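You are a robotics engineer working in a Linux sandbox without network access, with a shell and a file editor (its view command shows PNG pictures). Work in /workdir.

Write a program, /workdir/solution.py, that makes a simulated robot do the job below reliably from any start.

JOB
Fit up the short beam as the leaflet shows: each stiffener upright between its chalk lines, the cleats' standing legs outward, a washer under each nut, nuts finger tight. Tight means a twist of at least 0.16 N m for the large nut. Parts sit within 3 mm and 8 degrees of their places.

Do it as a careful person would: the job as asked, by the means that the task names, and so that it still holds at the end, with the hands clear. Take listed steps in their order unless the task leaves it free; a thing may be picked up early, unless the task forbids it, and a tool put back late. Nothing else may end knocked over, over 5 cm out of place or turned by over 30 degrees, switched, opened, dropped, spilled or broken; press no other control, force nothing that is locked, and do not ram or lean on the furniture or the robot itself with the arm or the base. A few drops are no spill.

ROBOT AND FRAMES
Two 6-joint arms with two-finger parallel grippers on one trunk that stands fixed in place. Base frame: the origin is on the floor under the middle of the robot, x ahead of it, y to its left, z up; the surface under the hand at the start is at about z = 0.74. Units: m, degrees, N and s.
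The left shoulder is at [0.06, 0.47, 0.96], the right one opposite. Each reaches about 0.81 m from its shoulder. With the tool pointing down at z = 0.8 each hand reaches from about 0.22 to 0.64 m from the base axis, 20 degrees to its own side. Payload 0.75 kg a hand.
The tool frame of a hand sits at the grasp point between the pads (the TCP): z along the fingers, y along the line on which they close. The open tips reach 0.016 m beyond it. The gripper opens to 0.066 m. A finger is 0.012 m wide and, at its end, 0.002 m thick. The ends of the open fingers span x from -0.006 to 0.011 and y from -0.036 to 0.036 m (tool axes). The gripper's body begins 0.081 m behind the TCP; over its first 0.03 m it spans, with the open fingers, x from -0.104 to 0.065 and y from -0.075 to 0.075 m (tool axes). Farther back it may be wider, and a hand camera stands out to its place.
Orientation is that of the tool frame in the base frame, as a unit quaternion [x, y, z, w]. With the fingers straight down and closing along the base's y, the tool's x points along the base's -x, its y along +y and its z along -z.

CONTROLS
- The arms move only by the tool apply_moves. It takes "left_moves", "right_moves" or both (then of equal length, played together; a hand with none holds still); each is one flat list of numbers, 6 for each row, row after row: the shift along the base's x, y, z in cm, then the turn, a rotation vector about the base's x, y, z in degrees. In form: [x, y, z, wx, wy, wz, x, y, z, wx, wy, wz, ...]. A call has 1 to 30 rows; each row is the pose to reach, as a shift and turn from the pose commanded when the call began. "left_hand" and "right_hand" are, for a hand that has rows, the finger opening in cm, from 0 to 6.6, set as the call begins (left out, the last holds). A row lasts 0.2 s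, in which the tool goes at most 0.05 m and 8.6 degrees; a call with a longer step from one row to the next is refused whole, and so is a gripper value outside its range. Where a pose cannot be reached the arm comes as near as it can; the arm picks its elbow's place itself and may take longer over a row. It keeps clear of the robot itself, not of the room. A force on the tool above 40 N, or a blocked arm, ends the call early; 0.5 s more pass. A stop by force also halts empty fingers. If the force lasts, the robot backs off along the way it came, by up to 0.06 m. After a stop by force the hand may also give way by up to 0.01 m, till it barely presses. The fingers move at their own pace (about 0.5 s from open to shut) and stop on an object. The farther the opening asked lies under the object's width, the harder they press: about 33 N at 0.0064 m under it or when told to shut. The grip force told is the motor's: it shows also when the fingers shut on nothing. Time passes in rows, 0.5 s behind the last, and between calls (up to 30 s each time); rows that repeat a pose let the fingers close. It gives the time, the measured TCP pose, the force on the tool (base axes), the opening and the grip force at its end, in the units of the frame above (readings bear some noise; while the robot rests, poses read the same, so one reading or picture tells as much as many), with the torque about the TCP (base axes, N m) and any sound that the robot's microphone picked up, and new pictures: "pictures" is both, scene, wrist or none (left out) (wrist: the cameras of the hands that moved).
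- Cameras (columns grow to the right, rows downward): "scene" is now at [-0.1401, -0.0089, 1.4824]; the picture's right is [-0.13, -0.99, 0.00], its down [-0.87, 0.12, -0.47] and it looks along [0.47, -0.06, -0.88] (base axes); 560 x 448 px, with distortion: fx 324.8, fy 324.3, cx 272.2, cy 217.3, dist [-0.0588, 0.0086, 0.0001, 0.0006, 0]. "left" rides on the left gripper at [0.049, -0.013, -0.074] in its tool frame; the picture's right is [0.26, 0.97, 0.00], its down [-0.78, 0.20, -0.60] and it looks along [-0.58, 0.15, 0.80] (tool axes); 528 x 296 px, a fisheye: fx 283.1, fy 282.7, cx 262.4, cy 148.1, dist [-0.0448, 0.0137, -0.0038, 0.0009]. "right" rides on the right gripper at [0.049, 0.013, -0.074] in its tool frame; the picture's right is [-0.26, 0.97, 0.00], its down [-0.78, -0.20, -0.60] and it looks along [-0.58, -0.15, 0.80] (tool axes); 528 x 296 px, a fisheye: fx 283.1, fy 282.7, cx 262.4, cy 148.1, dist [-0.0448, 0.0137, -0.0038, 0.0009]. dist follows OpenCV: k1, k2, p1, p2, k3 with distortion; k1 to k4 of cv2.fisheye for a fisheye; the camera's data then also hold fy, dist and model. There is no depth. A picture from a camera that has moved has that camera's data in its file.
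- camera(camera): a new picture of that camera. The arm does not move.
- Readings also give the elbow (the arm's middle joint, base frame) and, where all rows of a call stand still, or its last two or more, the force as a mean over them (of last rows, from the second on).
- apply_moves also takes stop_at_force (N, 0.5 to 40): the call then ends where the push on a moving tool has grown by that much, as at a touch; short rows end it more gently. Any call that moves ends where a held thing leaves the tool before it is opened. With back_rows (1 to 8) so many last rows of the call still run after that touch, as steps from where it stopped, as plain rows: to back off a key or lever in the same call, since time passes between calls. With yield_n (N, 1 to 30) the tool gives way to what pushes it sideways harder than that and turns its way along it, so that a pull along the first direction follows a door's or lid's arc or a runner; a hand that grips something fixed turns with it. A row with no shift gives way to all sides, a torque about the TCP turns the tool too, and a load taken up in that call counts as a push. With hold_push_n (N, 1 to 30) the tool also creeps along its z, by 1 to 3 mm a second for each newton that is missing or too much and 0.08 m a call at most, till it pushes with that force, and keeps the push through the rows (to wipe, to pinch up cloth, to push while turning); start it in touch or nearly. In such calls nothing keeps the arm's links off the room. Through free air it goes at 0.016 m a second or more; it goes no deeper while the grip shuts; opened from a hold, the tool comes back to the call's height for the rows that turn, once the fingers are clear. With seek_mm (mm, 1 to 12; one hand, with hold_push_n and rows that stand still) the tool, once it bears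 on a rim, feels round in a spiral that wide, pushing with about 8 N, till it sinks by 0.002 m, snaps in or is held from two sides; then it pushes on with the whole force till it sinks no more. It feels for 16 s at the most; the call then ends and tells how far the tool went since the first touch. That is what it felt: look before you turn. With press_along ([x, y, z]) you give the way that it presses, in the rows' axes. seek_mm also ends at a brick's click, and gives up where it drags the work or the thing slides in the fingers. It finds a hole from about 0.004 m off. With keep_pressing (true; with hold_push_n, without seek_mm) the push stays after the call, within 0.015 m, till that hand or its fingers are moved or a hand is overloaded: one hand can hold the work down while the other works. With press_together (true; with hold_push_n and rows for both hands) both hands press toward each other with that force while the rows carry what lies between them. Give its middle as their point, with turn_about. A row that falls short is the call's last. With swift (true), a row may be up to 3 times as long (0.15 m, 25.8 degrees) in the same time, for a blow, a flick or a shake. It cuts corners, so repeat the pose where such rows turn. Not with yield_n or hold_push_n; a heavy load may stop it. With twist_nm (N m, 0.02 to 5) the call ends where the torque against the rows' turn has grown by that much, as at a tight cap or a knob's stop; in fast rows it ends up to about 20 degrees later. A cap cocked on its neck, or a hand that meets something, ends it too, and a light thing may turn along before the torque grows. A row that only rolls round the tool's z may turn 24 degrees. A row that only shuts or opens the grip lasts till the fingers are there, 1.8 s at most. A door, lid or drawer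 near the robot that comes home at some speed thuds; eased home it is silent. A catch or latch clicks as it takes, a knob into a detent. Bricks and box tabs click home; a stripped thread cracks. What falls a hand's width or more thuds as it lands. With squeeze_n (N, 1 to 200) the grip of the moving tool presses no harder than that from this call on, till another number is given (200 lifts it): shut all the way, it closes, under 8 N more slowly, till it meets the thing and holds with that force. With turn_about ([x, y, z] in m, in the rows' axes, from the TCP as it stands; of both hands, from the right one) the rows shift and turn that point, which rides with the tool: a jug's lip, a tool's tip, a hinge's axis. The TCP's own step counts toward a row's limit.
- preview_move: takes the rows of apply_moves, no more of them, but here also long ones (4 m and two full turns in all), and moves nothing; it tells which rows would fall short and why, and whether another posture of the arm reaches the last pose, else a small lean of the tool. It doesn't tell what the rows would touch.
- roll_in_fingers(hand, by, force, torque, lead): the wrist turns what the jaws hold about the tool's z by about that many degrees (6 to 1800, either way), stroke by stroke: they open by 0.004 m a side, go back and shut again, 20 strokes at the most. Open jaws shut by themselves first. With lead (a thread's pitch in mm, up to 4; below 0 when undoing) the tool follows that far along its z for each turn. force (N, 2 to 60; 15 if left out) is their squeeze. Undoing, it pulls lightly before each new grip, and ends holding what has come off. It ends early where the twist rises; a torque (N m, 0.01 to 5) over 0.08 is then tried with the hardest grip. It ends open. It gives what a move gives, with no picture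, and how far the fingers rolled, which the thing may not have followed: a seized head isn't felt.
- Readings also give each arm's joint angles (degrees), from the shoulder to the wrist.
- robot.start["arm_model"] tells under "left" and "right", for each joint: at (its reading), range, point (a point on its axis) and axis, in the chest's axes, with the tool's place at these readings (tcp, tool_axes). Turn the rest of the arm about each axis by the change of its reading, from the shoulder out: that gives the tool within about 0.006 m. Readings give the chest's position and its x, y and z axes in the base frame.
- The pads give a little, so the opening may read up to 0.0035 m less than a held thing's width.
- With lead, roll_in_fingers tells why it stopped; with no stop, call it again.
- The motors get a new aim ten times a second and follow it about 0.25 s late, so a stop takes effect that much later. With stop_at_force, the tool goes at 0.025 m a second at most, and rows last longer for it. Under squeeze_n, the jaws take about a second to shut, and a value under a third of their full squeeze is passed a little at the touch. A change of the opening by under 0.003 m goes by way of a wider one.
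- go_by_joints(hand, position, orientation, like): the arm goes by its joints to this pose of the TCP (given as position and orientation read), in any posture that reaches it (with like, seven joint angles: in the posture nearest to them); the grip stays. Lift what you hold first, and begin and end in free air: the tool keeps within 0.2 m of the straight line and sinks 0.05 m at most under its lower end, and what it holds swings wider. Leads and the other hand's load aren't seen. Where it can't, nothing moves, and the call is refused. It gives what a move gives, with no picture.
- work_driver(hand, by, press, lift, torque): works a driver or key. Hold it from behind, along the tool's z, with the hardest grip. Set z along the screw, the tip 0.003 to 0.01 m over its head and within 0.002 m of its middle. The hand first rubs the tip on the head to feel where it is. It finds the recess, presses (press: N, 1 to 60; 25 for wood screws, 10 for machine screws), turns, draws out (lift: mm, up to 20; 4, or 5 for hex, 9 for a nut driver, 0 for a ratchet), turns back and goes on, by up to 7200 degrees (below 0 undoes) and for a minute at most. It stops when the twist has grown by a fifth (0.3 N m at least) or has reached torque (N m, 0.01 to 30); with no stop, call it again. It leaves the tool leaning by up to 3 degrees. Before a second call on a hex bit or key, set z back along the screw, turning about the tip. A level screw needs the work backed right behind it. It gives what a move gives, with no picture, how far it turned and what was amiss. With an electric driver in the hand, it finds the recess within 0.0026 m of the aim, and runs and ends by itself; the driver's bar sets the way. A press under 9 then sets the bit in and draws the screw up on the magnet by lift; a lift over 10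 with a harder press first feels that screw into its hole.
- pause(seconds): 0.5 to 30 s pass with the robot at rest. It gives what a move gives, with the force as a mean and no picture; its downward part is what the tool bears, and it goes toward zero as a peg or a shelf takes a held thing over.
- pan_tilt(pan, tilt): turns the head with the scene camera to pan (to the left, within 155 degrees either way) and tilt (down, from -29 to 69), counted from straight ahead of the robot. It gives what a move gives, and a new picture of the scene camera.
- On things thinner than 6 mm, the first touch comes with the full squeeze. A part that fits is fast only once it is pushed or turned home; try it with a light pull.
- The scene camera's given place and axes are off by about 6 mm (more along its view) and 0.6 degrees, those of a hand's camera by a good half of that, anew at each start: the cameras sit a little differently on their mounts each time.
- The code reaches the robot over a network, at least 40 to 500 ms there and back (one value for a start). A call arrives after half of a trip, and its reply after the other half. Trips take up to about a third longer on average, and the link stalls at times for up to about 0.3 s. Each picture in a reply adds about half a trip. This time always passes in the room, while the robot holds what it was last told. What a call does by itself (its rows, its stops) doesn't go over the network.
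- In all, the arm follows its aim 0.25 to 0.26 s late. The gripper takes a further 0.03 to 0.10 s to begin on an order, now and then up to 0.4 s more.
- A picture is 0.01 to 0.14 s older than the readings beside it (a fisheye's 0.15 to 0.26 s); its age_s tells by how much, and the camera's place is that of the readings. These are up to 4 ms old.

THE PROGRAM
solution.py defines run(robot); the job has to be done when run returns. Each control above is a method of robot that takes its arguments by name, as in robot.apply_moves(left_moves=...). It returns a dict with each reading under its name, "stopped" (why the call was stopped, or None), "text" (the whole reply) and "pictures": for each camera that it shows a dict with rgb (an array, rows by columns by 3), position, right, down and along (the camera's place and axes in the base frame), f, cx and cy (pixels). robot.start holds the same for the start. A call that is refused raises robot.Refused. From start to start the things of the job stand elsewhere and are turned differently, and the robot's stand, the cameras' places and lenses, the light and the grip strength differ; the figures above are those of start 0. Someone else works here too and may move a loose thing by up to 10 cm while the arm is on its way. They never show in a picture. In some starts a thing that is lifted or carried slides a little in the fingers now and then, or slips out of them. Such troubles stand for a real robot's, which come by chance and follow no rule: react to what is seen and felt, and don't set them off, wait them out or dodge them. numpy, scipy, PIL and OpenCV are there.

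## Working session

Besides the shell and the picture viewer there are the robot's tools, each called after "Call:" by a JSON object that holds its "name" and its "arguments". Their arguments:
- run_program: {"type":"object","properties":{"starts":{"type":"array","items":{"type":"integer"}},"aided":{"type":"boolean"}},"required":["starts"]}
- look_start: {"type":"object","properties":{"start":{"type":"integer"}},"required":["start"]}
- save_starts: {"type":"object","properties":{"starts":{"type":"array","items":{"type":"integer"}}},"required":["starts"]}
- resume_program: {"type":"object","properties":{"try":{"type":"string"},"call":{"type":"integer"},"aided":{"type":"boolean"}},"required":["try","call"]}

Start 0 reads:
time_s: 0.0
left_position: [0.3264, 0.1377, 1.0151]
left_orientation: [0.0, 1.0, 0.004, -0.003]
left_force: [-0.1, -0.4, 0.0]
left_moment: [-0.02, 0.01, -0.01]
left_grip_width: 0.066
left_finger_force: 0.0
left_joint angles: [51.3, 13.7, 0.0, 80.6, 0.0, 86.4, 51.2]
left_elbow: [0.1423, 0.3694, 1.2375]
right_position: [0.3671, -0.2007, 1.0337]
right_orientation: [-0.001, 1.0, -0.002, -0.004]
right_force: [-0.6, -0.6, 0.1]
right_moment: [0.01, 0.0, -0.01]
right_grip_width: 0.0662
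right_finger_force: 0.0
right_joint angles: [41.2, 10.0, 0.0, 82.3, 0.1, 88.4, 41.0]
right_elbow: [0.1446, -0.3953, 1.2465]
chest position: [0.0, 0.0, 0.9599]
chest axes: [[1.0, 0.0, 0.0], [0.0, 1.0, 0.0], [0.0, 0.0, 1.0]]
head pan, tilt: [-7.5, 61.7]
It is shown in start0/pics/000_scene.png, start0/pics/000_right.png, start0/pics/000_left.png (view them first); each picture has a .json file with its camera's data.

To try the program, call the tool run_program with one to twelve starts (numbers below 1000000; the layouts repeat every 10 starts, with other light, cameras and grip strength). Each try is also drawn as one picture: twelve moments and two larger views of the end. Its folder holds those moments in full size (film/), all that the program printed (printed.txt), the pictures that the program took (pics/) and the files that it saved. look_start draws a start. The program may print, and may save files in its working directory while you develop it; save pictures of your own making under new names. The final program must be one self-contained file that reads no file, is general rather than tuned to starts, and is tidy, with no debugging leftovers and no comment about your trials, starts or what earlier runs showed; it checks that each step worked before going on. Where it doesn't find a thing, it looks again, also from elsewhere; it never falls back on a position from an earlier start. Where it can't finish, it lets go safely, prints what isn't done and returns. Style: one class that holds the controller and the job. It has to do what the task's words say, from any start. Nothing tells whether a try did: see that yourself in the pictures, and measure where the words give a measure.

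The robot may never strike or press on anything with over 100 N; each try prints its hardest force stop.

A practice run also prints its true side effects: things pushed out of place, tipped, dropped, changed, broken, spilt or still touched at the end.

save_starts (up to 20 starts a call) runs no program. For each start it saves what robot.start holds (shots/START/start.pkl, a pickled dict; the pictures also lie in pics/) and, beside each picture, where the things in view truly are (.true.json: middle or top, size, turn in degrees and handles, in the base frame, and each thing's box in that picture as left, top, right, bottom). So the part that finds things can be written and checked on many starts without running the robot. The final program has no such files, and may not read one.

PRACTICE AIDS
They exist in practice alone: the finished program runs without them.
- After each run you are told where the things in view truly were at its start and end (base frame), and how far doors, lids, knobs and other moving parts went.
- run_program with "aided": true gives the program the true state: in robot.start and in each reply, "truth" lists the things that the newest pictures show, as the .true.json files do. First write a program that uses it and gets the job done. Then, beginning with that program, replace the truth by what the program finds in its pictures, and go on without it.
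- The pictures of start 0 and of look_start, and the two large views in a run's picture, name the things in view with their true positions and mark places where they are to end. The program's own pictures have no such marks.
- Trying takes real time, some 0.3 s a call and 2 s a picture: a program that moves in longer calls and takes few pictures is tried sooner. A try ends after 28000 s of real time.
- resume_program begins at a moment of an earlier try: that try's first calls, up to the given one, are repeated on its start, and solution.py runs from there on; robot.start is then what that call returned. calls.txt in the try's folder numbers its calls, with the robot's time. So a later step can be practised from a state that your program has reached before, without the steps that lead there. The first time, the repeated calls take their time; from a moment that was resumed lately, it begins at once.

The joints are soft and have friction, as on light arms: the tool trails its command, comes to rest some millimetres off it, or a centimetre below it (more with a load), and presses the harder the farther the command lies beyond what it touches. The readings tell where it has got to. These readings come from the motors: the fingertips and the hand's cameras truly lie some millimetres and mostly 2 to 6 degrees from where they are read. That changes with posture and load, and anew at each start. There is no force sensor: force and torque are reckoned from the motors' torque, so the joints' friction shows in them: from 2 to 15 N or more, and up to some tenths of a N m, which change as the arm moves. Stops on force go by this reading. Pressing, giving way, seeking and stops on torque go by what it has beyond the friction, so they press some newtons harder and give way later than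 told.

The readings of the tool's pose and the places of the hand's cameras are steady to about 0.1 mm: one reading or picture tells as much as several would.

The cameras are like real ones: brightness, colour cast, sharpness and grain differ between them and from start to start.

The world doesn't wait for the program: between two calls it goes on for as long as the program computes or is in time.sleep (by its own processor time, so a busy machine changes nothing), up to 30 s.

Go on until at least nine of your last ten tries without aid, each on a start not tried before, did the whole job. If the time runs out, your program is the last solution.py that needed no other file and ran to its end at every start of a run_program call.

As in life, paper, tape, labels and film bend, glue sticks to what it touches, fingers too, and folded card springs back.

```bash
cd /workdir; ls -laR . | head -50; cat start0/pics/*.json; nproc; free -g
```

```text
.:
total 16
drwxr-xr-x  4 agent agent 4096 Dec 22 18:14 .
drwxr-xr-x 22 root  root  4096 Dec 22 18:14 ..
drwxr-xr-x  2 agent agent 4096 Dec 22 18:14 pics
drwxr-xr-x  3 agent agent 4096 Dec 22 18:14 start0

./pics:
total 8
drwxr-xr-x 2 agent agent 4096 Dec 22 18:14 .
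drwxr-xr-x 4 agent agent 4096 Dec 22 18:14 ..

./start0:
total 12
drwxr-xr-x 3 agent agent 4096 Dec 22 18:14 .
drwxr-xr-x 4 agent agent 4096 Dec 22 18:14 ..
drwxr-xr-x 2 agent agent 4096 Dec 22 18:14 pics

./start0/pics:
total 768
drwxr-xr-x 2 agent agent   4096 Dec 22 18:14 .
drwxr-xr-x 3 agent agent   4096 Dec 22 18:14 ..
-rw-r--r-- 1 agent agent    272 Jan  1  1970 000_left.json
-rw-r--r-- 1 agent agent 216021 Jan  1  1970 000_left.png
-rw-r--r-- 1 agent agent    275 Jan  1  1970 000_right.json
-rw-r--r-- 1 agent agent 215548 Jan  1  1970 000_right.png
-rw-r--r-- 1 agent agent    279 Jan  1  1970 000_scene.json
-rw-r--r-- 1 agent agent 331255 Jan  1  1970 000_scene.png
{"position": [0.2766, 0.1246, 1.0892], "right": [-0.2543, 0.9671, 0.0094], "down": [0.7809, 0.1996, 0.592], "along": [0.5706, 0.1578, -0.806], "f": 283.1, "cx": 262.4, "cy": 148.1, "fy": 282.7, "dist": [-0.0448, 0.0137, -0.0038, 0.0009], "model": "fisheye", "age_s": 0.17}{"position": [0.3187, -0.1876, 1.1075], "right": [0.2542, 0.9671, -0.0092], "down": [0.7821, -0.2, 0.5902], "along": [0.5689, -0.1572, -0.8072], "f": 283.1, "cx": 262.4, "cy": 148.1, "fy": 282.7, "dist": [-0.0448, 0.0137, -0.0038, 0.0009], "model": "fisheye", "age_s": 0.204}{"position": [-0.1401, -0.0089, 1.4824], "right": [-0.1313, -0.9913, 0.0], "down": [-0.8728, 0.1156, -0.4742], "along": [0.4701, -0.0623, -0.8804], "f": 324.8, "cx": 272.2, "cy": 217.3, "fy": 324.3, "dist": [-0.0588, 0.0086, 0.0001, 0.0006, 0], "model": "radial", "age_s": 0.037}2
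               total        used        free      shared  buff/cache   available
Mem:               3           0           3           0           0           3
Swap:              0           0           0
```

View /workdir/start0/pics/000_scene.png

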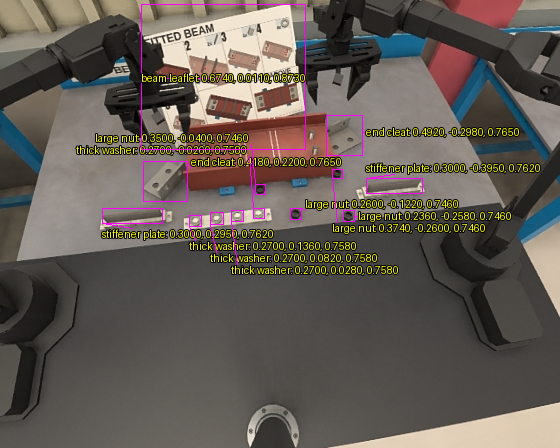

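View /workdir/start0/pics/000_right.png

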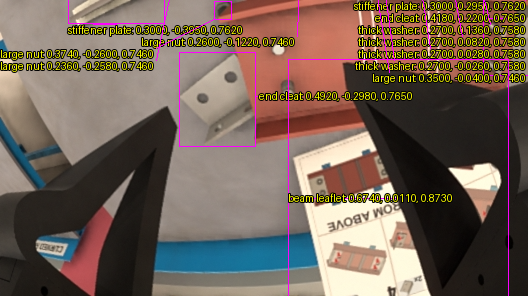

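View /workdir/start0/pics/000_left.png

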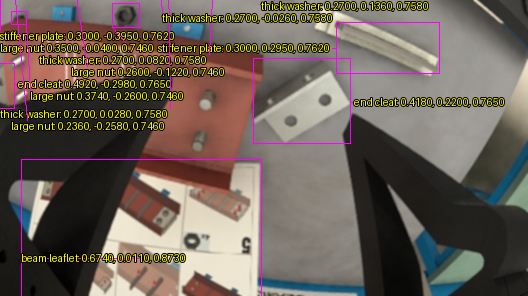

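Call:
{"name": "save_starts", "arguments": {"starts": [0,1,2,3,4,5,6,7,8,9,10,11,12,13,14,15,16,17,18,19]}}

```text
shots/0: start.pkl, pics/000_scene.true.json, pics/000_right.true.json, pics/000_left.true.json
shots/1: start.pkl, pics/000_scene.true.json, pics/000_right.true.json, pics/000_left.true.json
shots/2: start.pkl, pics/000_scene.true.json, pics/000_right.true.json, pics/000_left.true.json
shots/3: start.pkl, pics/000_scene.true.json, pics/000_right.true.json, pics/000_left.true.json
shots/4: start.pkl, pics/000_scene.true.json, pics/000_right.true.json, pics/000_left.true.json
shots/5: start.pkl, pics/000_scene.true.json, pics/000_right.true.json, pics/000_left.true.json
shots/6: start.pkl, pics/000_scene.true.json, pics/000_right.true.json, pics/000_left.true.json
shots/7: start.pkl, pics/000_scene.true.json, pics/000_right.true.json, pics/000_left.true.json
shots/8: start.pkl, pics/000_scene.true.json, pics/000_right.true.json, pics/000_left.true.json
shots/9: start.pkl, pics/000_scene.true.json, pics/000_right.true.json, pics/000_left.true.json
shots/10: start.pkl, pics/000_scene.true.json, pics/000_right.true.json, pics/000_left.true.json
shots/11: start.pkl, pics/000_scene.true.json, pics/000_right.true.json, pics/000_left.true.json
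shots/12: start.pkl, pics/000_scene.true.json, pics/000_right.true.json, pics/000_left.true.json
shots/13: start.pkl, pics/000_scene.true.json, pics/000_right.true.json, pics/000_left.true.json
shots/14: start.pkl, pics/000_scene.true.json, pics/000_right.true.json, pics/000_left.true.json
shots/15: start.pkl, pics/000_scene.true.json, pics/000_right.true.json, pics/000_left.true.json
shots/16: start.pkl, pics/000_scene.true.json, pics/000_right.true.json, pics/000_left.true.json
shots/17: start.pkl, pics/000_scene.true.json, pics/000_right.true.json, pics/000_left.true.json
shots/18: start.pkl, pics/000_scene.true.json, pics/000_right.true.json, pics/000_left.true.json
shots/19: start.pkl, pics/000_scene.true.json, pics/000_right.true.json, pics/000_left.true.json
```

```bash
cd /workdir; ls -R shots/0; cat shots/0/pics/000_scene.true.json; python3 -c "
import pickle
d=pickle.load(open('shots/0/start.pkl','rb'))
for k,v in d.items():
    if k=='pictures':
        for c,p in v.items(): print(c,{a:(b if a!='rgb' else b.shape) for a,b in p.items()})
    else: print(k,repr(v))
"; python3 -V; pip list 2>/dev/null
```

```text
shots/0:
pics
start.pkl

shots/0/pics:
000_left.json
000_left.png
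000_left.true.json
000_right.json
000_right.png
000_right.true.json
000_scene.json
000_scene.png
000_scene.true.json
{"time_s": 0.0, "things": [{"name": "stiffener plate", "centre": [0.3, 0.295, 0.762], "size": [0.144, 0.008, 0.038], "yaw": -90.0, "tilt": 0, "foot_top_z": [0.743, 0.781], "box": [102, 208, 162, 223]}, {"name": "end cleat", "centre": [0.418, 0.22, 0.765], "size": [0.075, 0.11, 0.05], "yaw": -128.0, "tilt": 0, "foot_top_z": [0.74, 0.79], "box": [143, 161, 187, 201]}, {"name": "stiffener plate", "centre": [0.3, -0.395, 0.762], "size": [0.144, 0.008, 0.038], "yaw": -90.0, "tilt": 0, "foot_top_z": [0.743, 0.781], "box": [366, 178, 422, 193]}, {"name": "end cleat", "centre": [0.492, -0.298, 0.765], "size": [0.075, 0.11, 0.05], "yaw": 25.0, "tilt": 0, "foot_top_z": [0.74, 0.79], "box": [326, 115, 362, 155]}, {"name": "thick washer", "centre": [0.27, 0.136, 0.758], "size": [0.03, 0.03, 0.004], "yaw": -90.0, "tilt": 0, "foot_top_z": [0.756, 0.76], "box": [189, 215, 201, 226]}, {"name": "thick washer", "centre": [0.27, 0.082, 0.758], "size": [0.03, 0.03, 0.004], "yaw": -90.0, "tilt": 0, "foot_top_z": [0.756, 0.76], "box": [210, 212, 223, 224]}, {"name": "thick washer", "centre": [0.27, 0.028, 0.758], "size": [0.03, 0.03, 0.004], "yaw": -90.0, "tilt": 0, "foot_top_z": [0.756, 0.76], "box": [231, 210, 243, 221]}, {"name": "thick washer", "centre": [0.27, -0.026, 0.758], "size": [0.03, 0.03, 0.004], "yaw": -90.0, "tilt": 0, "foot_top_z": [0.756, 0.76], "box": [253, 208, 264, 218]}, {"name": "large nut", "centre": [0.35, -0.04, 0.746], "size": [0.024, 0.028, 0.013], "yaw": -119.0, "tilt": 0, "foot_top_z": [0.74, 0.753], "box": [255, 184, 265, 194]}, {"name": "large nut", "centre": [0.26, -0.122, 0.746], "size": [0.024, 0.028, 0.013], "yaw": -15.0, "tilt": 0, "foot_top_z":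 [0.74, 0.753], "box": [290, 208, 301, 219]}, {"name": "large nut", "centre": [0.374, -0.26, 0.746], "size": [0.024, 0.028, 0.013], "yaw": 1.0, "tilt": 2, "foot_top_z": [0.739, 0.754], "box": [332, 169, 342, 178]}, {"name": "large nut", "centre": [0.236, -0.258, 0.746], "size": [0.024, 0.028, 0.013], "yaw": 17.0, "tilt": 0, "foot_top_z": [0.74, 0.753], "box": [343, 210, 354, 221]}, {"name": "beam leaflet", "centre": [0.674, 0.011, 0.873], "size": [0.42, 0.193, 0.265], "yaw": -76.0, "tilt": 0, "foot_top_z": [0.74, 1.005], "box": [141, 4, 305, 149]}]}stopped None
text 'time_s: 0.0\nleft_position: [0.3264, 0.1377, 1.0151]\nleft_orientation: [0.0, 1.0, 0.004, -0.003]\nleft_force: [-0.1, -0.4, 0.0]\nleft_moment: [-0.02, 0.01, -0.01]\nleft_grip_width: 0.066\nleft_finger_force: 0.0\nleft_joint angles: [51.3, 13.7, 0.0, 80.6, 0.0, 86.4, 51.2]\nleft_elbow: [0.1423, 0.3694, 1.2375]\nright_position: [0.3671, -0.2007, 1.0337]\nright_orientation: [-0.001, 1.0, -0.002, -0.004]\nright_force: [-0.6, -0.6, 0.1]\nright_moment: [0.01, 0.0, -0.01]\nright_grip_width: 0.0662\nright_finger_force: 0.0\nright_joint angles: [41.2, 10.0, 0.0, 82.3, 0.1, 88.4, 41.0]\nright_elbow: [0.1446, -0.3953, 1.2465]\nchest position: [0.0, 0.0, 0.9599]\nchest axes: [[1.0, 0.0, 0.0], [0.0, 1.0, 0.0], [0.0, 0.0, 1.0]]\nhead pan, tilt: [-7.5, 61.7]'
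time_s 0.0
left_position [0.3264, 0.1377, 1.0151]
left_orientation [0.0, 1.0, 0.004, -0.003]
left_force [-0.1, -0.4, 0.0]
left_moment [-0.02, 0.01, -0.01]
left_grip_width 0.066
left_finger_force 0.0
left_joint angles [51.3, 13.7, 0.0, 80.6, 0.0, 86.4, 51.2]
left_elbow [0.1423, 0.3694, 1.2375]
right_position [0.3671, -0.2007, 1.0337]
right_orientation [-0.001, 1.0, -0.002, -0.004]
right_force [-0.6, -0.6, 0.1]
right_moment [0.01, 0.0, -0.01]
right_grip_width 0.0662
right_finger_force 0.0
right_joint angles [41.2, 10.0, 0.0, 82.3, 0.1, 88.4, 41.0]
right_elbow [0.1446, -0.3953, 1.2465]
chest position [0.0, 0.0, 0.9599]
chest axes [[1.0, 0.0, 0.0], [0.0, 1.0, 0.0], [0.0, 0.0, 1.0]]
head pan, tilt [-7.5, 61.7]
scene {'position': array([-0.1401, -0.0089,  1.4824]), 'right': array([-0.1313, -0.9913,  0.    ]), 'down': array([-0.8728,  0.1156, -0.4742]), 'along': array([ 0.4701, -0.0623, -0.8804]), 'f': 324.8, 'cx': 272.2, 'cy': 217.3, 'fy': 324.3, 'dist': array([-0.0588,  0.0086,  0.0001,  0.0006,  0.    ]), 'model': 'radial', 'age_s': 0.037, 'rgb': (448, 560, 3)}
right {'position': array([ 0.3187, -0.1876,  1.1075]), 'right': array([ 0.2542,  0.9671, -0.0092]), 'down': array([ 0.7821, -0.2   ,  0.5902]), 'along': array([ 0.5689, -0.1572, -0.8072]), 'f': 283.1, 'cx': 262.4, 'cy': 148.1, 'fy': 282.7, 'dist': array([-0.0448,  0.0137, -0.0038,  0.0009]), 'model': 'fisheye', 'age_s': 0.204, 'rgb': (296, 528, 3)}
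left {'position': array([0.2766, 0.1246, 1.0892]), 'right': array([-0.2543,  0.9671,  0.0094]), 'down': array([0.7809, 0.1996, 0.592 ]), 'along': array([ 0.5706,  0.1578, -0.806 ]), 'f': 283.1, 'cx': 262.4, 'cy': 148.1, 'fy': 282.7, 'dist': array([-0.0448,  0.0137, -0.0038,  0.0009]), 'model': 'fisheye', 'age_s': 0.17, 'rgb': (296, 528, 3)}
arm_model {'left': {'at': [51.29, 13.73, 0.0, 80.57, 0.02, 86.38, 51.2], 'range': [[-175.0, 175.0], [-104.0, 70.0], [0.0, 0.0], [2.0, 178.0], [-175.0, 175.0], [-105.0, 126.0], [-175.0, 175.0]], 'point': [[0.06, 0.47, -0.048], [0.06, 0.47, 0.0], [0.06, 0.47, 0.0], [0.1407, 0.3693, 0.2773], [0.2654, 0.2137, 0.2623], [0.3278, 0.1359, 0.2548], [0.327, 0.1368, 0.1501]], 'axis': [[0.0, 0.0, -1.0], [0.7803, 0.6254, 0.0], [0.0, 0.0, 0.0], [0.7803, 0.6254, 0.0], [-0.6237, 0.7781, 0.0749], [0.7803, 0.6255, -0.0003], [0.0076, -0.009, 0.9999]], 'slides': [False, False, False, False, False, False, False], 'tcp': [0.3264, 0.1377, 0.0551], 'tool_axes': [[-1.0, 0.0007, 0.0068], [0.0008, 1.0, 0.009], [-0.0068, 0.009, -0.9999]]}, 'right': {'at': [41.19, 9.98, 0.0, 82.28, 0.13, 88.37, 41.0], 'range': [[-175.0, 175.0], [-104.0, 70.0], [0.0, 0.0], [2.0, 178.0], [-175.0, 175.0], [-105.0, 126.0], [-175.0, 175.0]], 'point': [[0.06, -0.47, -0.048], [0.06, -0.47, 0.0], [0.06, -0.47, 0.0], [0.1433, -0.3972, 0.2851], [0.2937, -0.2656, 0.2773], [0.3689, -0.1998, 0.2734], [0.3678, -0.2003, 0.1686]], 'axis': [[0.0, 0.0, 1.0], [-0.6585, 0.7526, 0.0], [0.0, 0.0, 0.0], [-0.6585, 0.7526, 0.0], [0.752, 0.658, -0.0393], [-0.6584, 0.7526, 0.0023], [-0.0097, -0.0054, -0.9999]], 'slides': [False, False, False, False, False, False, False], 'tcp': [0.367, -0.2008, 0.0736], 'tool_axes': [[-1.0, -0.0024, 0.0089], [-0.0024, 1.0, -0.0054], [-0.0089, -0.0054, -0.9999]]}}
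Python 3.13.15
```

```bash
cd /workdir; mkdir -p v; cat > up.py <<'E'
import sys,cv2
# up.py in out scale [x0 y0 x1 y1]
im=cv2.imread(sys.argv[1]); s=float(sys.argv[3])
if len(sys.argv)>4:
    x0,y0,x1,y1=map(int,sys.argv[4:8]); im=im[y0:y1,x0:x1]
cv2.imwrite(sys.argv[2],cv2.resize(im,None,fx=s,fy=s,interpolation=cv2.INTER_CUBIC))
E
python3 up.py shots/0/pics/000_scene.png v/a.png 4 80 0 440 250; python3 up.py shots/1/pics/000_scene.png v/b.png 2.5; python3 -c "import cv2,scipy,numpy;print(cv2.__version__,scipy.__version__,numpy.__version__)"
```

```text
4.12.0 1.16.1 2.3.5
```

View /workdir/v/a.png

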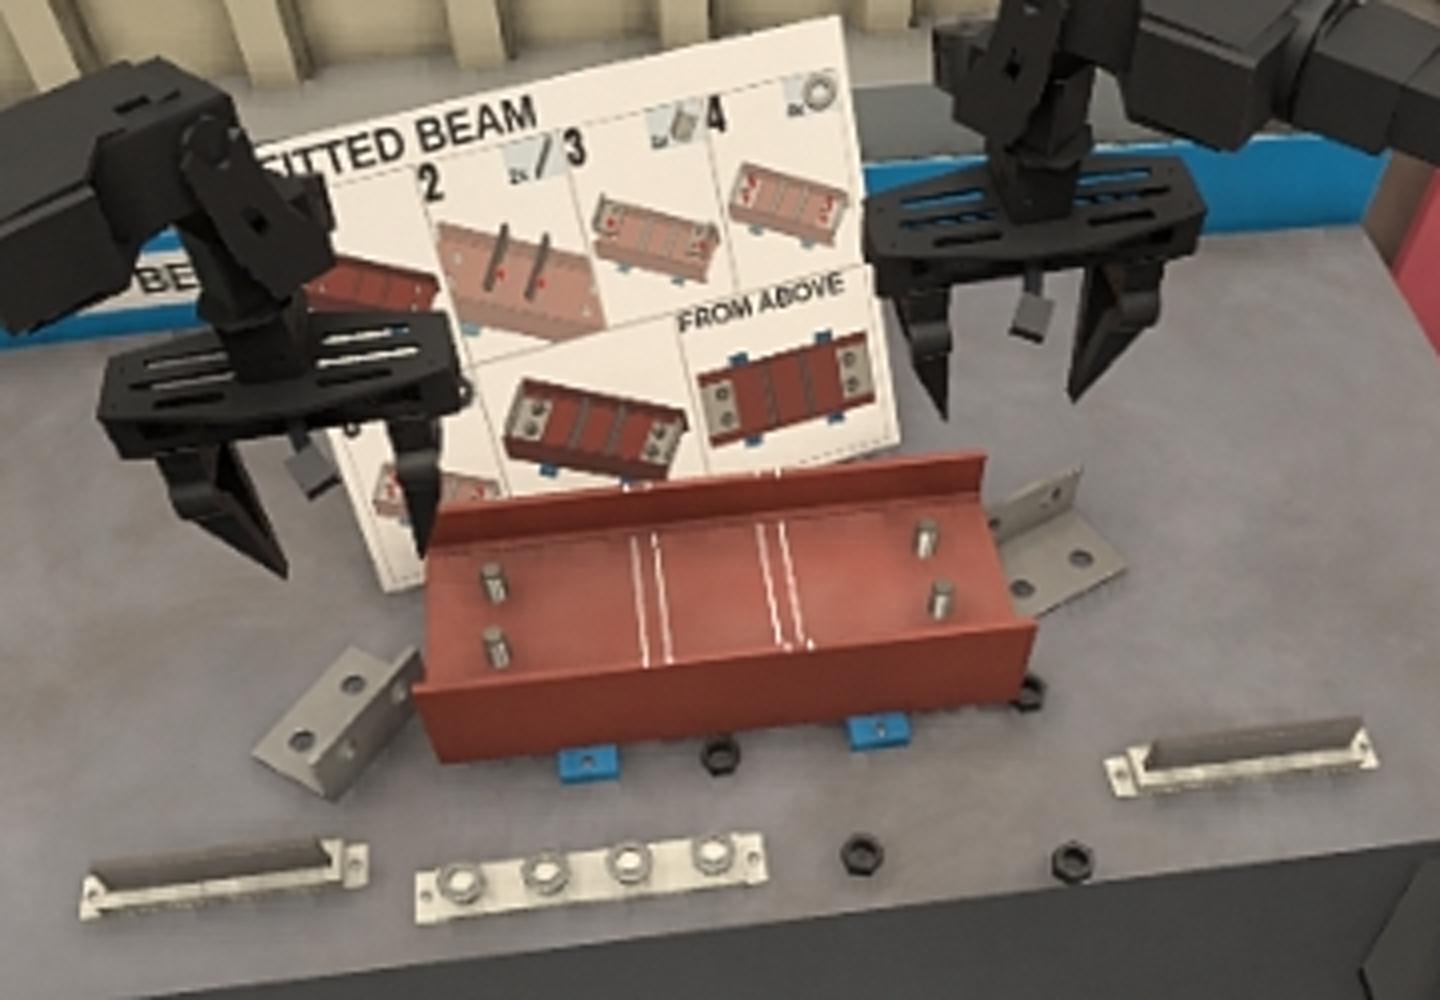

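View /workdir/v/b.png

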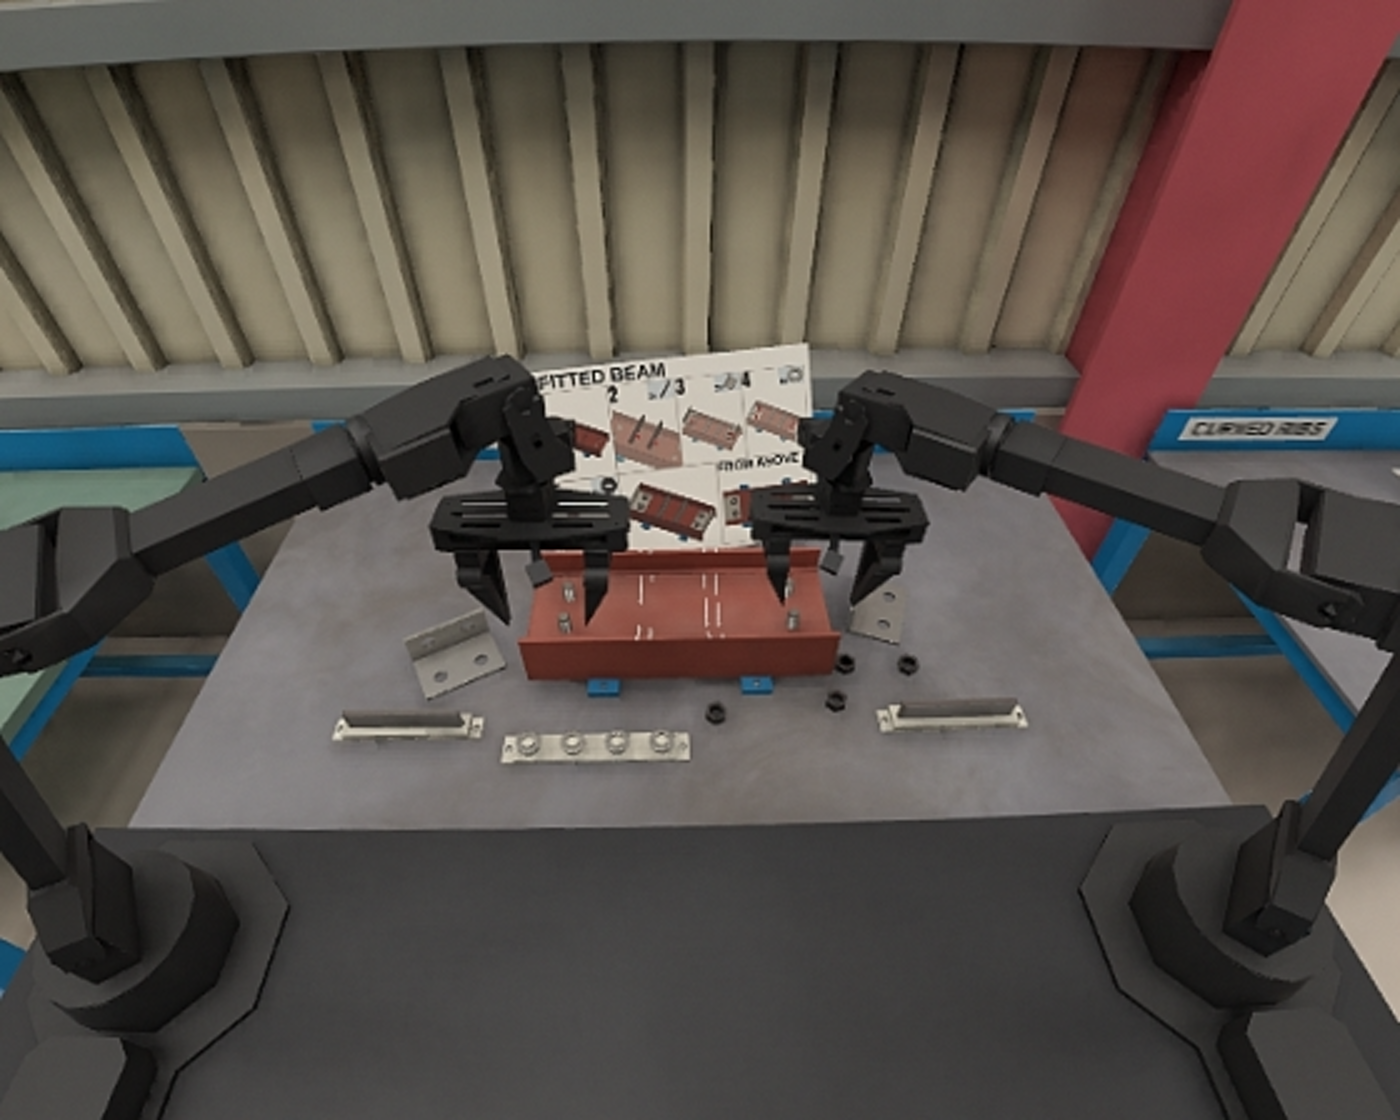

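Call:
{"name": "look_start", "arguments": {"start": 1}}

```text
time_s: 0.0
left_position: [0.2699, 0.106, 1.0604]
left_orientation: [0.0, 1.0, 0.005, -0.003]
left_force: [0.3, 0.4, 1.1]
left_moment: [-0.01, 0.02, 0.02]
left_grip_width: 0.066
left_finger_force: 0.0
left_joint angles: [60.0, 12.5, 0.0, 73.7, 0.1, 94.5, 59.9]
left_elbow: [0.1218, 0.3634, 1.2389]
right_position: [0.3261, -0.1383, 1.0234]
right_orientation: [0.0, 1.0, -0.005, -0.004]
right_force: [0.4, -0.5, 0.4]
right_moment: [0.01, 0.03, 0.0]
right_grip_width: 0.066
right_finger_force: 0.1
right_joint angles: [51.3, 13.6, 0.0, 79.2, 0.0, 88.0, 51.2]
right_elbow: [0.1383, -0.372, 1.2383]
chest position: [-0.0001, -0.0, 0.9601]
chest axes: [[1.0, 0.0, 0.0], [0.0, 1.0, 0.0], [0.0, 0.0, 1.0]]
head pan, tilt: [-0.7, 43.4]
pictures: runs/002_start1/pics/000_scene.png, runs/002_start1/pics/000_right.png, runs/002_start1/pics/000_left.png
```

```bash
cd /workdir; python3 - <<'E'
import json,pickle,cv2,numpy as np
for s in range(20):
    t=json.load(open(f'shots/{s}/pics/000_scene.true.json'))['things']
    d=pickle.load(open(f'shots/{s}/start.pkl','rb'))
    print('start',s,d['head pan, tilt'],d['left_position'],d['right_position'],d['chest position'],d['pictures']['scene']['position'],d['pictures']['scene']['f'],d['pictures']['left']['f'])
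    if s<11:
      for x in t: print('   ',x['name'],x['centre'],x['size'],x['yaw'],x['tilt'],x['foot_top_z'], {k:v for k,v in x.items() if k not in ('name','centre','size','yaw','tilt','foot_top_z','box')})
ims=[cv2.imread(f'shots/{s}/pics/000_scene.png') for s in range(20)]
cv2.imwrite('v/a.png',np.vstack([np.hstack(ims[i*3:i*3+3]) for i in range(3)]))
cv2.imwrite('v/b.png',np.vstack([np.hstack(ims[9+i*3:9+i*3+3]) for i in range(3)]))
E
```

```text
start 0 [-7.5, 61.7] [0.3264, 0.1377, 1.0151] [0.3671, -0.2007, 1.0337] [0.0, 0.0, 0.9599] [-0.1401 -0.0089  1.4824] 324.8 283.1
    stiffener plate [0.3, 0.295, 0.762] [0.144, 0.008, 0.038] -90.0 0 [0.743, 0.781] {}
    end cleat [0.418, 0.22, 0.765] [0.075, 0.11, 0.05] -128.0 0 [0.74, 0.79] {}
    stiffener plate [0.3, -0.395, 0.762] [0.144, 0.008, 0.038] -90.0 0 [0.743, 0.781] {}
    end cleat [0.492, -0.298, 0.765] [0.075, 0.11, 0.05] 25.0 0 [0.74, 0.79] {}
    thick washer [0.27, 0.136, 0.758] [0.03, 0.03, 0.004] -90.0 0 [0.756, 0.76] {}
    thick washer [0.27, 0.082, 0.758] [0.03, 0.03, 0.004] -90.0 0 [0.756, 0.76] {}
    thick washer [0.27, 0.028, 0.758] [0.03, 0.03, 0.004] -90.0 0 [0.756, 0.76] {}
    thick washer [0.27, -0.026, 0.758] [0.03, 0.03, 0.004] -90.0 0 [0.756, 0.76] {}
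    large nut [0.35, -0.04, 0.746] [0.024, 0.028, 0.013] -119.0 0 [0.74, 0.753] {}
    large nut [0.26, -0.122, 0.746] [0.024, 0.028, 0.013] -15.0 0 [0.74, 0.753] {}
    large nut [0.374, -0.26, 0.746] [0.024, 0.028, 0.013] 1.0 2 [0.739, 0.754] {}
    large nut [0.236, -0.258, 0.746] [0.024, 0.028, 0.013] 17.0 0 [0.74, 0.753] {}
    beam leaflet [0.674, 0.011, 0.873] [0.42, 0.193, 0.265] -76.0 0 [0.74, 1.005] {}
start 1 [-0.7, 43.4] [0.2699, 0.106, 1.0604] [0.3261, -0.1383, 1.0234] [-0.0001, -0.0, 0.9601] [-1.2020e-01 -1.1000e-03  1.5073e+00] 279.6 283.1
    stiffener plate [0.35, 0.345, 0.762] [0.144, 0.008, 0.038] -90.0 0 [0.743, 0.781] {}
    end cleat [0.452, 0.301, 0.765] [0.075, 0.11, 0.05] 29.0 0 [0.74, 0.79] {}
    stiffener plate [0.35, -0.345, 0.762] [0.144, 0.008, 0.038] -90.0 0 [0.743, 0.781] {}
    end cleat [0.535, -0.289, 0.765] [0.075, 0.11, 0.05] 69.0 0 [0.74, 0.79] {}
    thick washer [0.32, 0.186, 0.758] [0.03, 0.03, 0.004] -90.0 0 [0.756, 0.76] {}
    thick washer [0.32, 0.132, 0.758] [0.03, 0.03, 0.004] -90.0 0 [0.756, 0.76] {}
    thick washer [0.32, 0.078, 0.758] [0.03, 0.03, 0.004] -90.0 0 [0.756, 0.76] {}
    thick washer [0.32, 0.024, 0.758] [0.03, 0.03, 0.004] -90.0 0 [0.756, 0.76] {}
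    large nut [0.364, -0.045, 0.746] [0.024, 0.028, 0.013] 138.0 0 [0.74, 0.753] {}
    large nut [0.437, -0.223, 0.746] [0.024, 0.028, 0.013] 18.0 0 [0.74, 0.753] {}
    large nut [0.379, -0.2, 0.746] [0.024, 0.028, 0.013] 13.0 0 [0.74, 0.753] {}
    large nut [0.433, -0.307, 0.746] [0.024, 0.028, 0.013] 30.0 0 [0.74, 0.753] {}
start 2 [3.2, 45.0] [0.367, 0.201, 1.02] [0.3145, -0.1635, 1.0848] [-0.0002, 0.0001, 0.96] [-0.1217  0.0047  1.5049] 298.8 283.1
    stiffener plate [0.35, 0.345, 0.762] [0.144, 0.008, 0.038] -90.0 0 [0.743, 0.781] {}
    end cleat [0.498, 0.371, 0.765] [0.075, 0.11, 0.05] -33.0 0 [0.74, 0.79] {}
    stiffener plate [0.35, -0.345, 0.762] [0.144, 0.008, 0.038] -90.0 0 [0.743, 0.781] {}
    end cleat [0.535, -0.323, 0.765] [0.075, 0.11, 0.05] 140.0 0 [0.74, 0.79] {}
    thick washer [0.32, 0.186, 0.758] [0.03, 0.03, 0.004] -90.0 0 [0.756, 0.76] {}
    thick washer [0.32, 0.132, 0.758] [0.03, 0.03, 0.004] -90.0 0 [0.756, 0.76] {}
    thick washer [0.32, 0.078, 0.758] [0.03, 0.03, 0.004] -90.0 0 [0.756, 0.76] {}
    thick washer [0.32, 0.024, 0.758] [0.03, 0.03, 0.004] -90.0 0 [0.756, 0.76] {}
    large nut [0.368, -0.045, 0.746] [0.024, 0.028, 0.013] 85.0 0 [0.74, 0.753] {}
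    large nut [0.292, -0.077, 0.746] [0.024, 0.028, 0.013] 35.0 0 [0.74, 0.753] {}
    large nut [0.388, -0.178, 0.746] [0.024, 0.028, 0.013] 31.0 0 [0.74, 0.753] {}
    large nut [0.315, -0.186, 0.746] [0.024, 0.028, 0.013] 89.0 0 [0.74, 0.753] {}
start 3 [-11.0, 57.8] [0.2781, 0.0826, 1.0559] [0.2613, -0.1258, 1.0931] [-0.0002, 0.0001, 0.9598] [-0.1361 -0.0138  1.4872] 296.5 283.1
    stiffener plate [0.3, 0.295, 0.762] [0.144, 0.008, 0.038] -90.0 0 [0.743, 0.781] {}
    end cleat [0.449, 0.306, 0.765] [0.075, 0.11, 0.05] -14.0 0 [0.74, 0.79] {}
    stiffener plate [0.3, -0.395, 0.762] [0.144, 0.008, 0.038] -90.0 0 [0.743, 0.781] {}
    end cleat [0.408, -0.35, 0.765] [0.075, 0.11, 0.05] -76.0 0 [0.74, 0.79] {}
    thick washer [0.27, 0.136, 0.758] [0.03, 0.03, 0.004] -90.0 0 [0.756, 0.76] {}
    thick washer [0.27, 0.082, 0.758] [0.03, 0.03, 0.004] -90.0 0 [0.756, 0.76] {}
    thick washer [0.27, 0.028, 0.758] [0.03, 0.03, 0.004] -90.0 0 [0.756, 0.76] {}
    thick washer [0.27, -0.026, 0.758] [0.03, 0.03, 0.004] -90.0 0 [0.756, 0.76] {}
    large nut [0.308, -0.089, 0.746] [0.024, 0.028, 0.013] -19.0 0 [0.74, 0.753] {}
    large nut [0.267, -0.15, 0.746] [0.024, 0.028, 0.013] -5.0 0 [0.74, 0.753] {}
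    large nut [0.352, -0.259, 0.746] [0.024, 0.028, 0.013] 3.0 0 [0.74, 0.753] {}
    large nut [0.266, -0.24, 0.746] [0.024, 0.028, 0.013] 26.0 0 [0.74, 0.753] {}
start 4 [-3.1, 60.8] [0.3062, 0.1788, 1.0795] [0.3267, -0.1364, 1.0206] [0.0, 0.0001, 0.9599] [-0.1385 -0.0037  1.4835] 267.7 283.1
    stiffener plate [0.4, 0.345, 0.762] [0.144, 0.008, 0.038] -90.0 0 [0.743, 0.781] {}
    end cleat [0.637, 0.306, 0.765] [0.075, 0.11, 0.05] -43.0 0 [0.74, 0.79] {}
    stiffener plate [0.4, -0.345, 0.762] [0.144, 0.008, 0.038] -90.0 0 [0.743, 0.781] {}
    end cleat [0.605, -0.297, 0.765] [0.075, 0.11, 0.05] 125.0 0 [0.74, 0.79] {}
    thick washer [0.37, 0.186, 0.758] [0.03, 0.03, 0.004] -90.0 0 [0.756, 0.76] {}
    thick washer [0.37, 0.132, 0.758] [0.03, 0.03, 0.004] -90.0 0 [0.756, 0.76] {}
    thick washer [0.37, 0.078, 0.758] [0.03, 0.03, 0.004] -90.0 0 [0.756, 0.76] {}
    thick washer [0.37, 0.024, 0.758] [0.03, 0.03, 0.004] -90.0 0 [0.756, 0.76] {}
    large nut [0.447, 0.019, 0.746] [0.024, 0.028, 0.013] -14.0 0 [0.74, 0.753] {}
    large nut [0.359, -0.055, 0.746] [0.024, 0.028, 0.013] 44.0 0 [0.74, 0.753] {}
    large nut [0.437, -0.167, 0.746] [0.024, 0.028, 0.013] 52.0 0 [0.74, 0.753] {}
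    large nut [0.47, -0.298, 0.746] [0.024, 0.028, 0.013] 29.0 0 [0.74, 0.753] {}
start 5 [-5.2, 52.5] [0.2847, 0.055, 1.046] [0.305, -0.1804, 1.1172] [-0.0, -0.0003, 0.9601] [-0.1291 -0.0071  1.4943] 290.7 283.1
    stiffener plate [0.3, 0.295, 0.762] [0.144, 0.008, 0.038] -90.0 0 [0.743, 0.781] {}
    end cleat [0.568, 0.253, 0.765] [0.075, 0.11, 0.05] -166.0 0 [0.74, 0.79] {}
    stiffener plate [0.3, -0.395, 0.762] [0.144, 0.008, 0.038] -90.0 0 [0.743, 0.781] {}
    end cleat [0.415, -0.321, 0.765] [0.075, 0.11, 0.05] 19.0 0 [0.74, 0.79] {}
    thick washer [0.27, 0.136, 0.758] [0.03, 0.03, 0.004] -90.0 0 [0.756, 0.76] {}
    thick washer [0.27, 0.082, 0.758] [0.03, 0.03, 0.004] -90.0 0 [0.756, 0.76] {}
    thick washer [0.27, 0.028, 0.758] [0.03, 0.03, 0.004] -90.0 0 [0.756, 0.76] {}
    thick washer [0.27, -0.026, 0.758] [0.03, 0.03, 0.004] -90.0 0 [0.756, 0.76] {}
    large nut [0.324, -0.02, 0.746] [0.024, 0.028, 0.013] 15.0 0 [0.74, 0.753] {}
    large nut [0.345, -0.222, 0.746] [0.024, 0.028, 0.013] 42.0 0 [0.74, 0.753] {}
    large nut [0.219, -0.161, 0.746] [0.024, 0.028, 0.013] 24.0 0 [0.74, 0.753] {}
    large nut [0.224, -0.222, 0.746] [0.024, 0.028, 0.013] 33.0 0 [0.74, 0.753] {}
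start 6 [-5.8, 52.3] [0.3527, 0.0357, 0.99] [0.3612, -0.2108, 1.0244] [0.0, -0.0002, 0.96] [-0.129  -0.0079  1.4945] 307.9 283.1
    stiffener plate [0.45, 0.245, 0.762] [0.144, 0.008, 0.038] -90.0 0 [0.743, 0.781] {}
    end cleat [0.667, 0.215, 0.765] [0.075, 0.11, 0.05] -101.0 0 [0.74, 0.79] {}
    stiffener plate [0.45, -0.445, 0.762] [0.144, 0.008, 0.038] -90.0 0 [0.743, 0.781] {}
    end cleat [0.601, -0.422, 0.765] [0.075, 0.11, 0.05] -73.0 0 [0.74, 0.79] {}
    thick washer [0.42, 0.086, 0.758] [0.03, 0.03, 0.004] -90.0 0 [0.756, 0.76] {}
    thick washer [0.42, 0.032, 0.758] [0.03, 0.03, 0.004] -90.0 0 [0.756, 0.76] {}
    thick washer [0.42, -0.022, 0.758] [0.03, 0.03, 0.004] -90.0 0 [0.756, 0.76] {}
    thick washer [0.42, -0.076, 0.758] [0.03, 0.03, 0.004] -90.0 0 [0.756, 0.76] {}
    large nut [0.381, -0.146, 0.746] [0.024, 0.028, 0.013] -72.0 0 [0.74, 0.753] {}
    large nut [0.37, -0.203, 0.746] [0.024, 0.028, 0.013] 27.0 0 [0.74, 0.753] {}
    large nut [0.436, -0.243, 0.746] [0.024, 0.028, 0.013] 1.0 0 [0.74, 0.753] {}
    large nut [0.504, -0.333, 0.746] [0.024, 0.028, 0.013] 15.0 0 [0.74, 0.753] {}
start 7 [-7.5, 50.0] [0.3339, 0.1171, 0.9911] [0.3256, -0.1395, 0.9913] [0.0002, 0.0002, 0.9599] [-0.1268 -0.0105  1.4977] 245.4 283.1
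    stiffener plate [0.45, 0.295, 0.762] [0.144, 0.008, 0.038] -90.0 0 [0.743, 0.781] {}
    end cleat [0.706, 0.299, 0.765] [0.075, 0.11, 0.05] 25.0 0 [0.74, 0.79] {}
    stiffener plate [0.45, -0.395, 0.762] [0.144, 0.008, 0.038] -90.0 0 [0.743, 0.781] {}
    end cleat [0.699, -0.393, 0.765] [0.075, 0.11, 0.05] 112.0 0 [0.74, 0.79] {}
    thick washer [0.42, 0.136, 0.758] [0.03, 0.03, 0.004] -90.0 0 [0.756, 0.76] {}
    thick washer [0.42, 0.082, 0.758] [0.03, 0.03, 0.004] -90.0 0 [0.756, 0.76] {}
    thick washer [0.42, 0.028, 0.758] [0.03, 0.03, 0.004] -90.0 0 [0.756, 0.76] {}
    thick washer [0.42, -0.026, 0.758] [0.03, 0.03, 0.004] -90.0 0 [0.756, 0.76] {}
    large nut [0.474, -0.004, 0.746] [0.024, 0.028, 0.013] 156.0 0 [0.74, 0.753] {}
    large nut [0.377, -0.107, 0.746] [0.024, 0.028, 0.013] 18.0 0 [0.74, 0.753] {}
    large nut [0.503, -0.078, 0.747] [0.024, 0.028, 0.013] 44.0 3 [0.739, 0.754] {}
    large nut [0.539, -0.298, 0.746] [0.024, 0.028, 0.013] 44.0 0 [0.74, 0.753] {}
start 8 [5.6, 51.1] [0.3308, 0.1272, 1.0214] [0.3321, -0.1222, 1.0133] [-0.0001, -0.0, 0.96] [-0.1277  0.0077  1.4961] 248.6 283.1
    stiffener plate [0.45, 0.345, 0.762] [0.144, 0.008, 0.038] -90.0 0 [0.743, 0.781] {}
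    end cleat [0.62, 0.324, 0.765] [0.075, 0.11, 0.05] -178.0 0 [0.74, 0.79] {}
    stiffener plate [0.45, -0.345, 0.762] [0.144, 0.008, 0.038] -90.0 0 [0.743, 0.781] {}
    end cleat [0.602, -0.367, 0.765] [0.075, 0.11, 0.05] -100.0 0 [0.74, 0.79] {}
    thick washer [0.42, 0.186, 0.758] [0.03, 0.03, 0.004] -90.0 0 [0.756, 0.76] {}
    thick washer [0.42, 0.132, 0.758] [0.03, 0.03, 0.004] -90.0 0 [0.756, 0.76] {}
    thick washer [0.42, 0.078, 0.758] [0.03, 0.03, 0.004] -90.0 0 [0.756, 0.76] {}
    thick washer [0.42, 0.024, 0.758] [0.03, 0.03, 0.004] -90.0 0 [0.756, 0.76] {}
    large nut [0.461, -0.12, 0.746] [0.024, 0.028, 0.013] 8.0 0 [0.74, 0.753] {}
    large nut [0.498, -0.01, 0.746] [0.024, 0.028, 0.013] 49.0 0 [0.74, 0.753] {}
    large nut [0.469, -0.2, 0.746] [0.024, 0.028, 0.013] 37.0 0 [0.74, 0.753] {}
    large nut [0.499, -0.276, 0.746] [0.024, 0.028, 0.013] 164.0 0 [0.74, 0.753] {}
start 9 [3.1, 45.8] [0.3727, 0.2604, 1.046] [0.3463, -0.0732, 1.0337] [0.0, -0.0002, 0.9601] [-0.1224  0.0047  1.5038] 285.9 283.1
    stiffener plate [0.35, 0.395, 0.762] [0.144, 0.008, 0.038] -90.0 0 [0.743, 0.781] {}
    end cleat [0.627, 0.36, 0.765] [0.075, 0.11, 0.05] 97.0 0 [0.74, 0.79] {}
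    stiffener plate [0.35, -0.295, 0.762] [0.144, 0.008, 0.038] -90.0 0 [0.743, 0.781] {}
    end cleat [0.459, -0.188, 0.765] [0.075, 0.11, 0.05] 5.0 0 [0.74, 0.79] {}
    thick washer [0.32, 0.236, 0.758] [0.03, 0.03, 0.004] -90.0 0 [0.756, 0.76] {}
    thick washer [0.32, 0.182, 0.758] [0.03, 0.03, 0.004] -90.0 0 [0.756, 0.76] {}
    thick washer [0.32, 0.128, 0.758] [0.03, 0.03, 0.004] -90.0 0 [0.756, 0.76] {}
    thick washer [0.32, 0.074, 0.758] [0.03, 0.03, 0.004] -90.0 0 [0.756, 0.76] {}
    large nut [0.344, 0.014, 0.746] [0.024, 0.028, 0.013] 169.0 0 [0.74, 0.753] {}
    large nut [0.381, 0.081, 0.746] [0.024, 0.028, 0.013] 11.0 0 [0.74, 0.753] {}
    large nut [0.374, -0.167, 0.746] [0.024, 0.028, 0.013] 6.0 0 [0.74, 0.753] {}
    large nut [0.27, -0.122, 0.746] [0.024, 0.028, 0.013] 82.0 0 [0.74, 0.753] {}
start 10 [3.6, 57.4] [0.3375, 0.1083, 1.051] [0.3088, -0.1731, 1.1164] [-0.0002, 0.0002, 0.9601] [-0.1345  0.0046  1.4877] 243.0 283.1
    stiffener plate [0.3, 0.295, 0.762] [0.144, 0.008, 0.038] -90.0 0 [0.743, 0.781] {}
    end cleat [0.418, 0.22, 0.765] [0.075, 0.11, 0.05] -128.0 0 [0.74, 0.79] {}
    stiffener plate [0.3, -0.395, 0.762] [0.144, 0.008, 0.038] -90.0 0 [0.743, 0.781] {}
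    end cleat [0.492, -0.298, 0.765] [0.075, 0.11, 0.05] 25.0 0 [0.74, 0.79] {}
    thick washer [0.27, 0.136, 0.758] [0.03, 0.03, 0.004] -90.0 0 [0.756, 0.76] {}
    thick washer [0.27, 0.082, 0.758] [0.03, 0.03, 0.004] -90.0 0 [0.756, 0.76] {}
    thick washer [0.27, 0.028, 0.758] [0.03, 0.03, 0.004] -90.0 0 [0.756, 0.76] {}
    thick washer [0.27, -0.026, 0.758] [0.03, 0.03, 0.004] -90.0 0 [0.756, 0.76] {}
    large nut [0.35, -0.04, 0.746] [0.024, 0.028, 0.013] -119.0 0 [0.74, 0.753] {}
    large nut [0.26, -0.122, 0.746] [0.024, 0.028, 0.013] -15.0 0 [0.74, 0.753] {}
    large nut [0.374, -0.26, 0.746] [0.024, 0.028, 0.013] 1.0 2 [0.739, 0.754] {}
    large nut [0.236, -0.258, 0.746] [0.024, 0.028, 0.013] 17.0 0 [0.74, 0.753] {}
    beam leaflet [0.674, 0.011, 0.873] [0.42, 0.193, 0.265] -76.0 0 [0.74, 1.005] {}
start 11 [-6.2, 49.2] [0.3281, 0.1313, 0.9924] [0.3124, -0.168, 1.0959] [0.0002, -0.0003, 0.9598] [-0.1259 -0.0088  1.4988] 268.6 283.1
start 12 [3.3, 44.1] [0.312, 0.1684, 1.0762] [0.2761, -0.0886, 1.0656] [0.0001, -0.0, 0.96] [-0.1209  0.005   1.5063] 300.3 283.1
start 13 [-6.6, 52.1] [0.342, 0.0908, 0.9912] [0.3454, -0.2363, 1.0748] [0.0, -0.0, 0.96] [-0.1289 -0.0091  1.4947] 250.7 283.1
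start 14 [-4.0, 50.2] [0.3725, 0.1913, 1.0225] [0.3371, -0.1063, 0.9917] [0.0, -0.0002, 0.96] [-0.1266 -0.0056  1.4973] 299.8 283.1
start 15 [-10.5, 50.8] [0.2858, 0.0496, 1.0678] [0.2924, -0.1999, 1.1113] [-0.0001, -0.0001, 0.9601] [-0.1284 -0.0146  1.4965] 251.4 283.1
start 16 [-9.4, 57.9] [0.3525, 0.0347, 0.9895] [0.3469, -0.2341, 1.0758] [-0.0001, -0.0001, 0.96] [-0.1359 -0.0118  1.487 ] 286.0 283.1
start 17 [1.5, 40.0] [0.3423, 0.0899, 1.039] [0.3585, -0.2165, 1.0319] [0.0, -0.0, 0.9599] [-0.1175  0.0023  1.5126] 284.8 283.1
start 18 [-7.0, 47.4] [0.3361, 0.1123, 1.0401] [0.3698, -0.1955, 1.0223] [0.0001, 0.0001, 0.96] [-0.1243 -0.0101  1.5013] 263.1 283.1
start 19 [1.7, 57.8] [0.3389, 0.2456, 1.0977] [0.2824, -0.0666, 1.0764] [0.0002, 0.0001, 0.96] [-0.1348  0.0022  1.4873] 257.6 283.1
```

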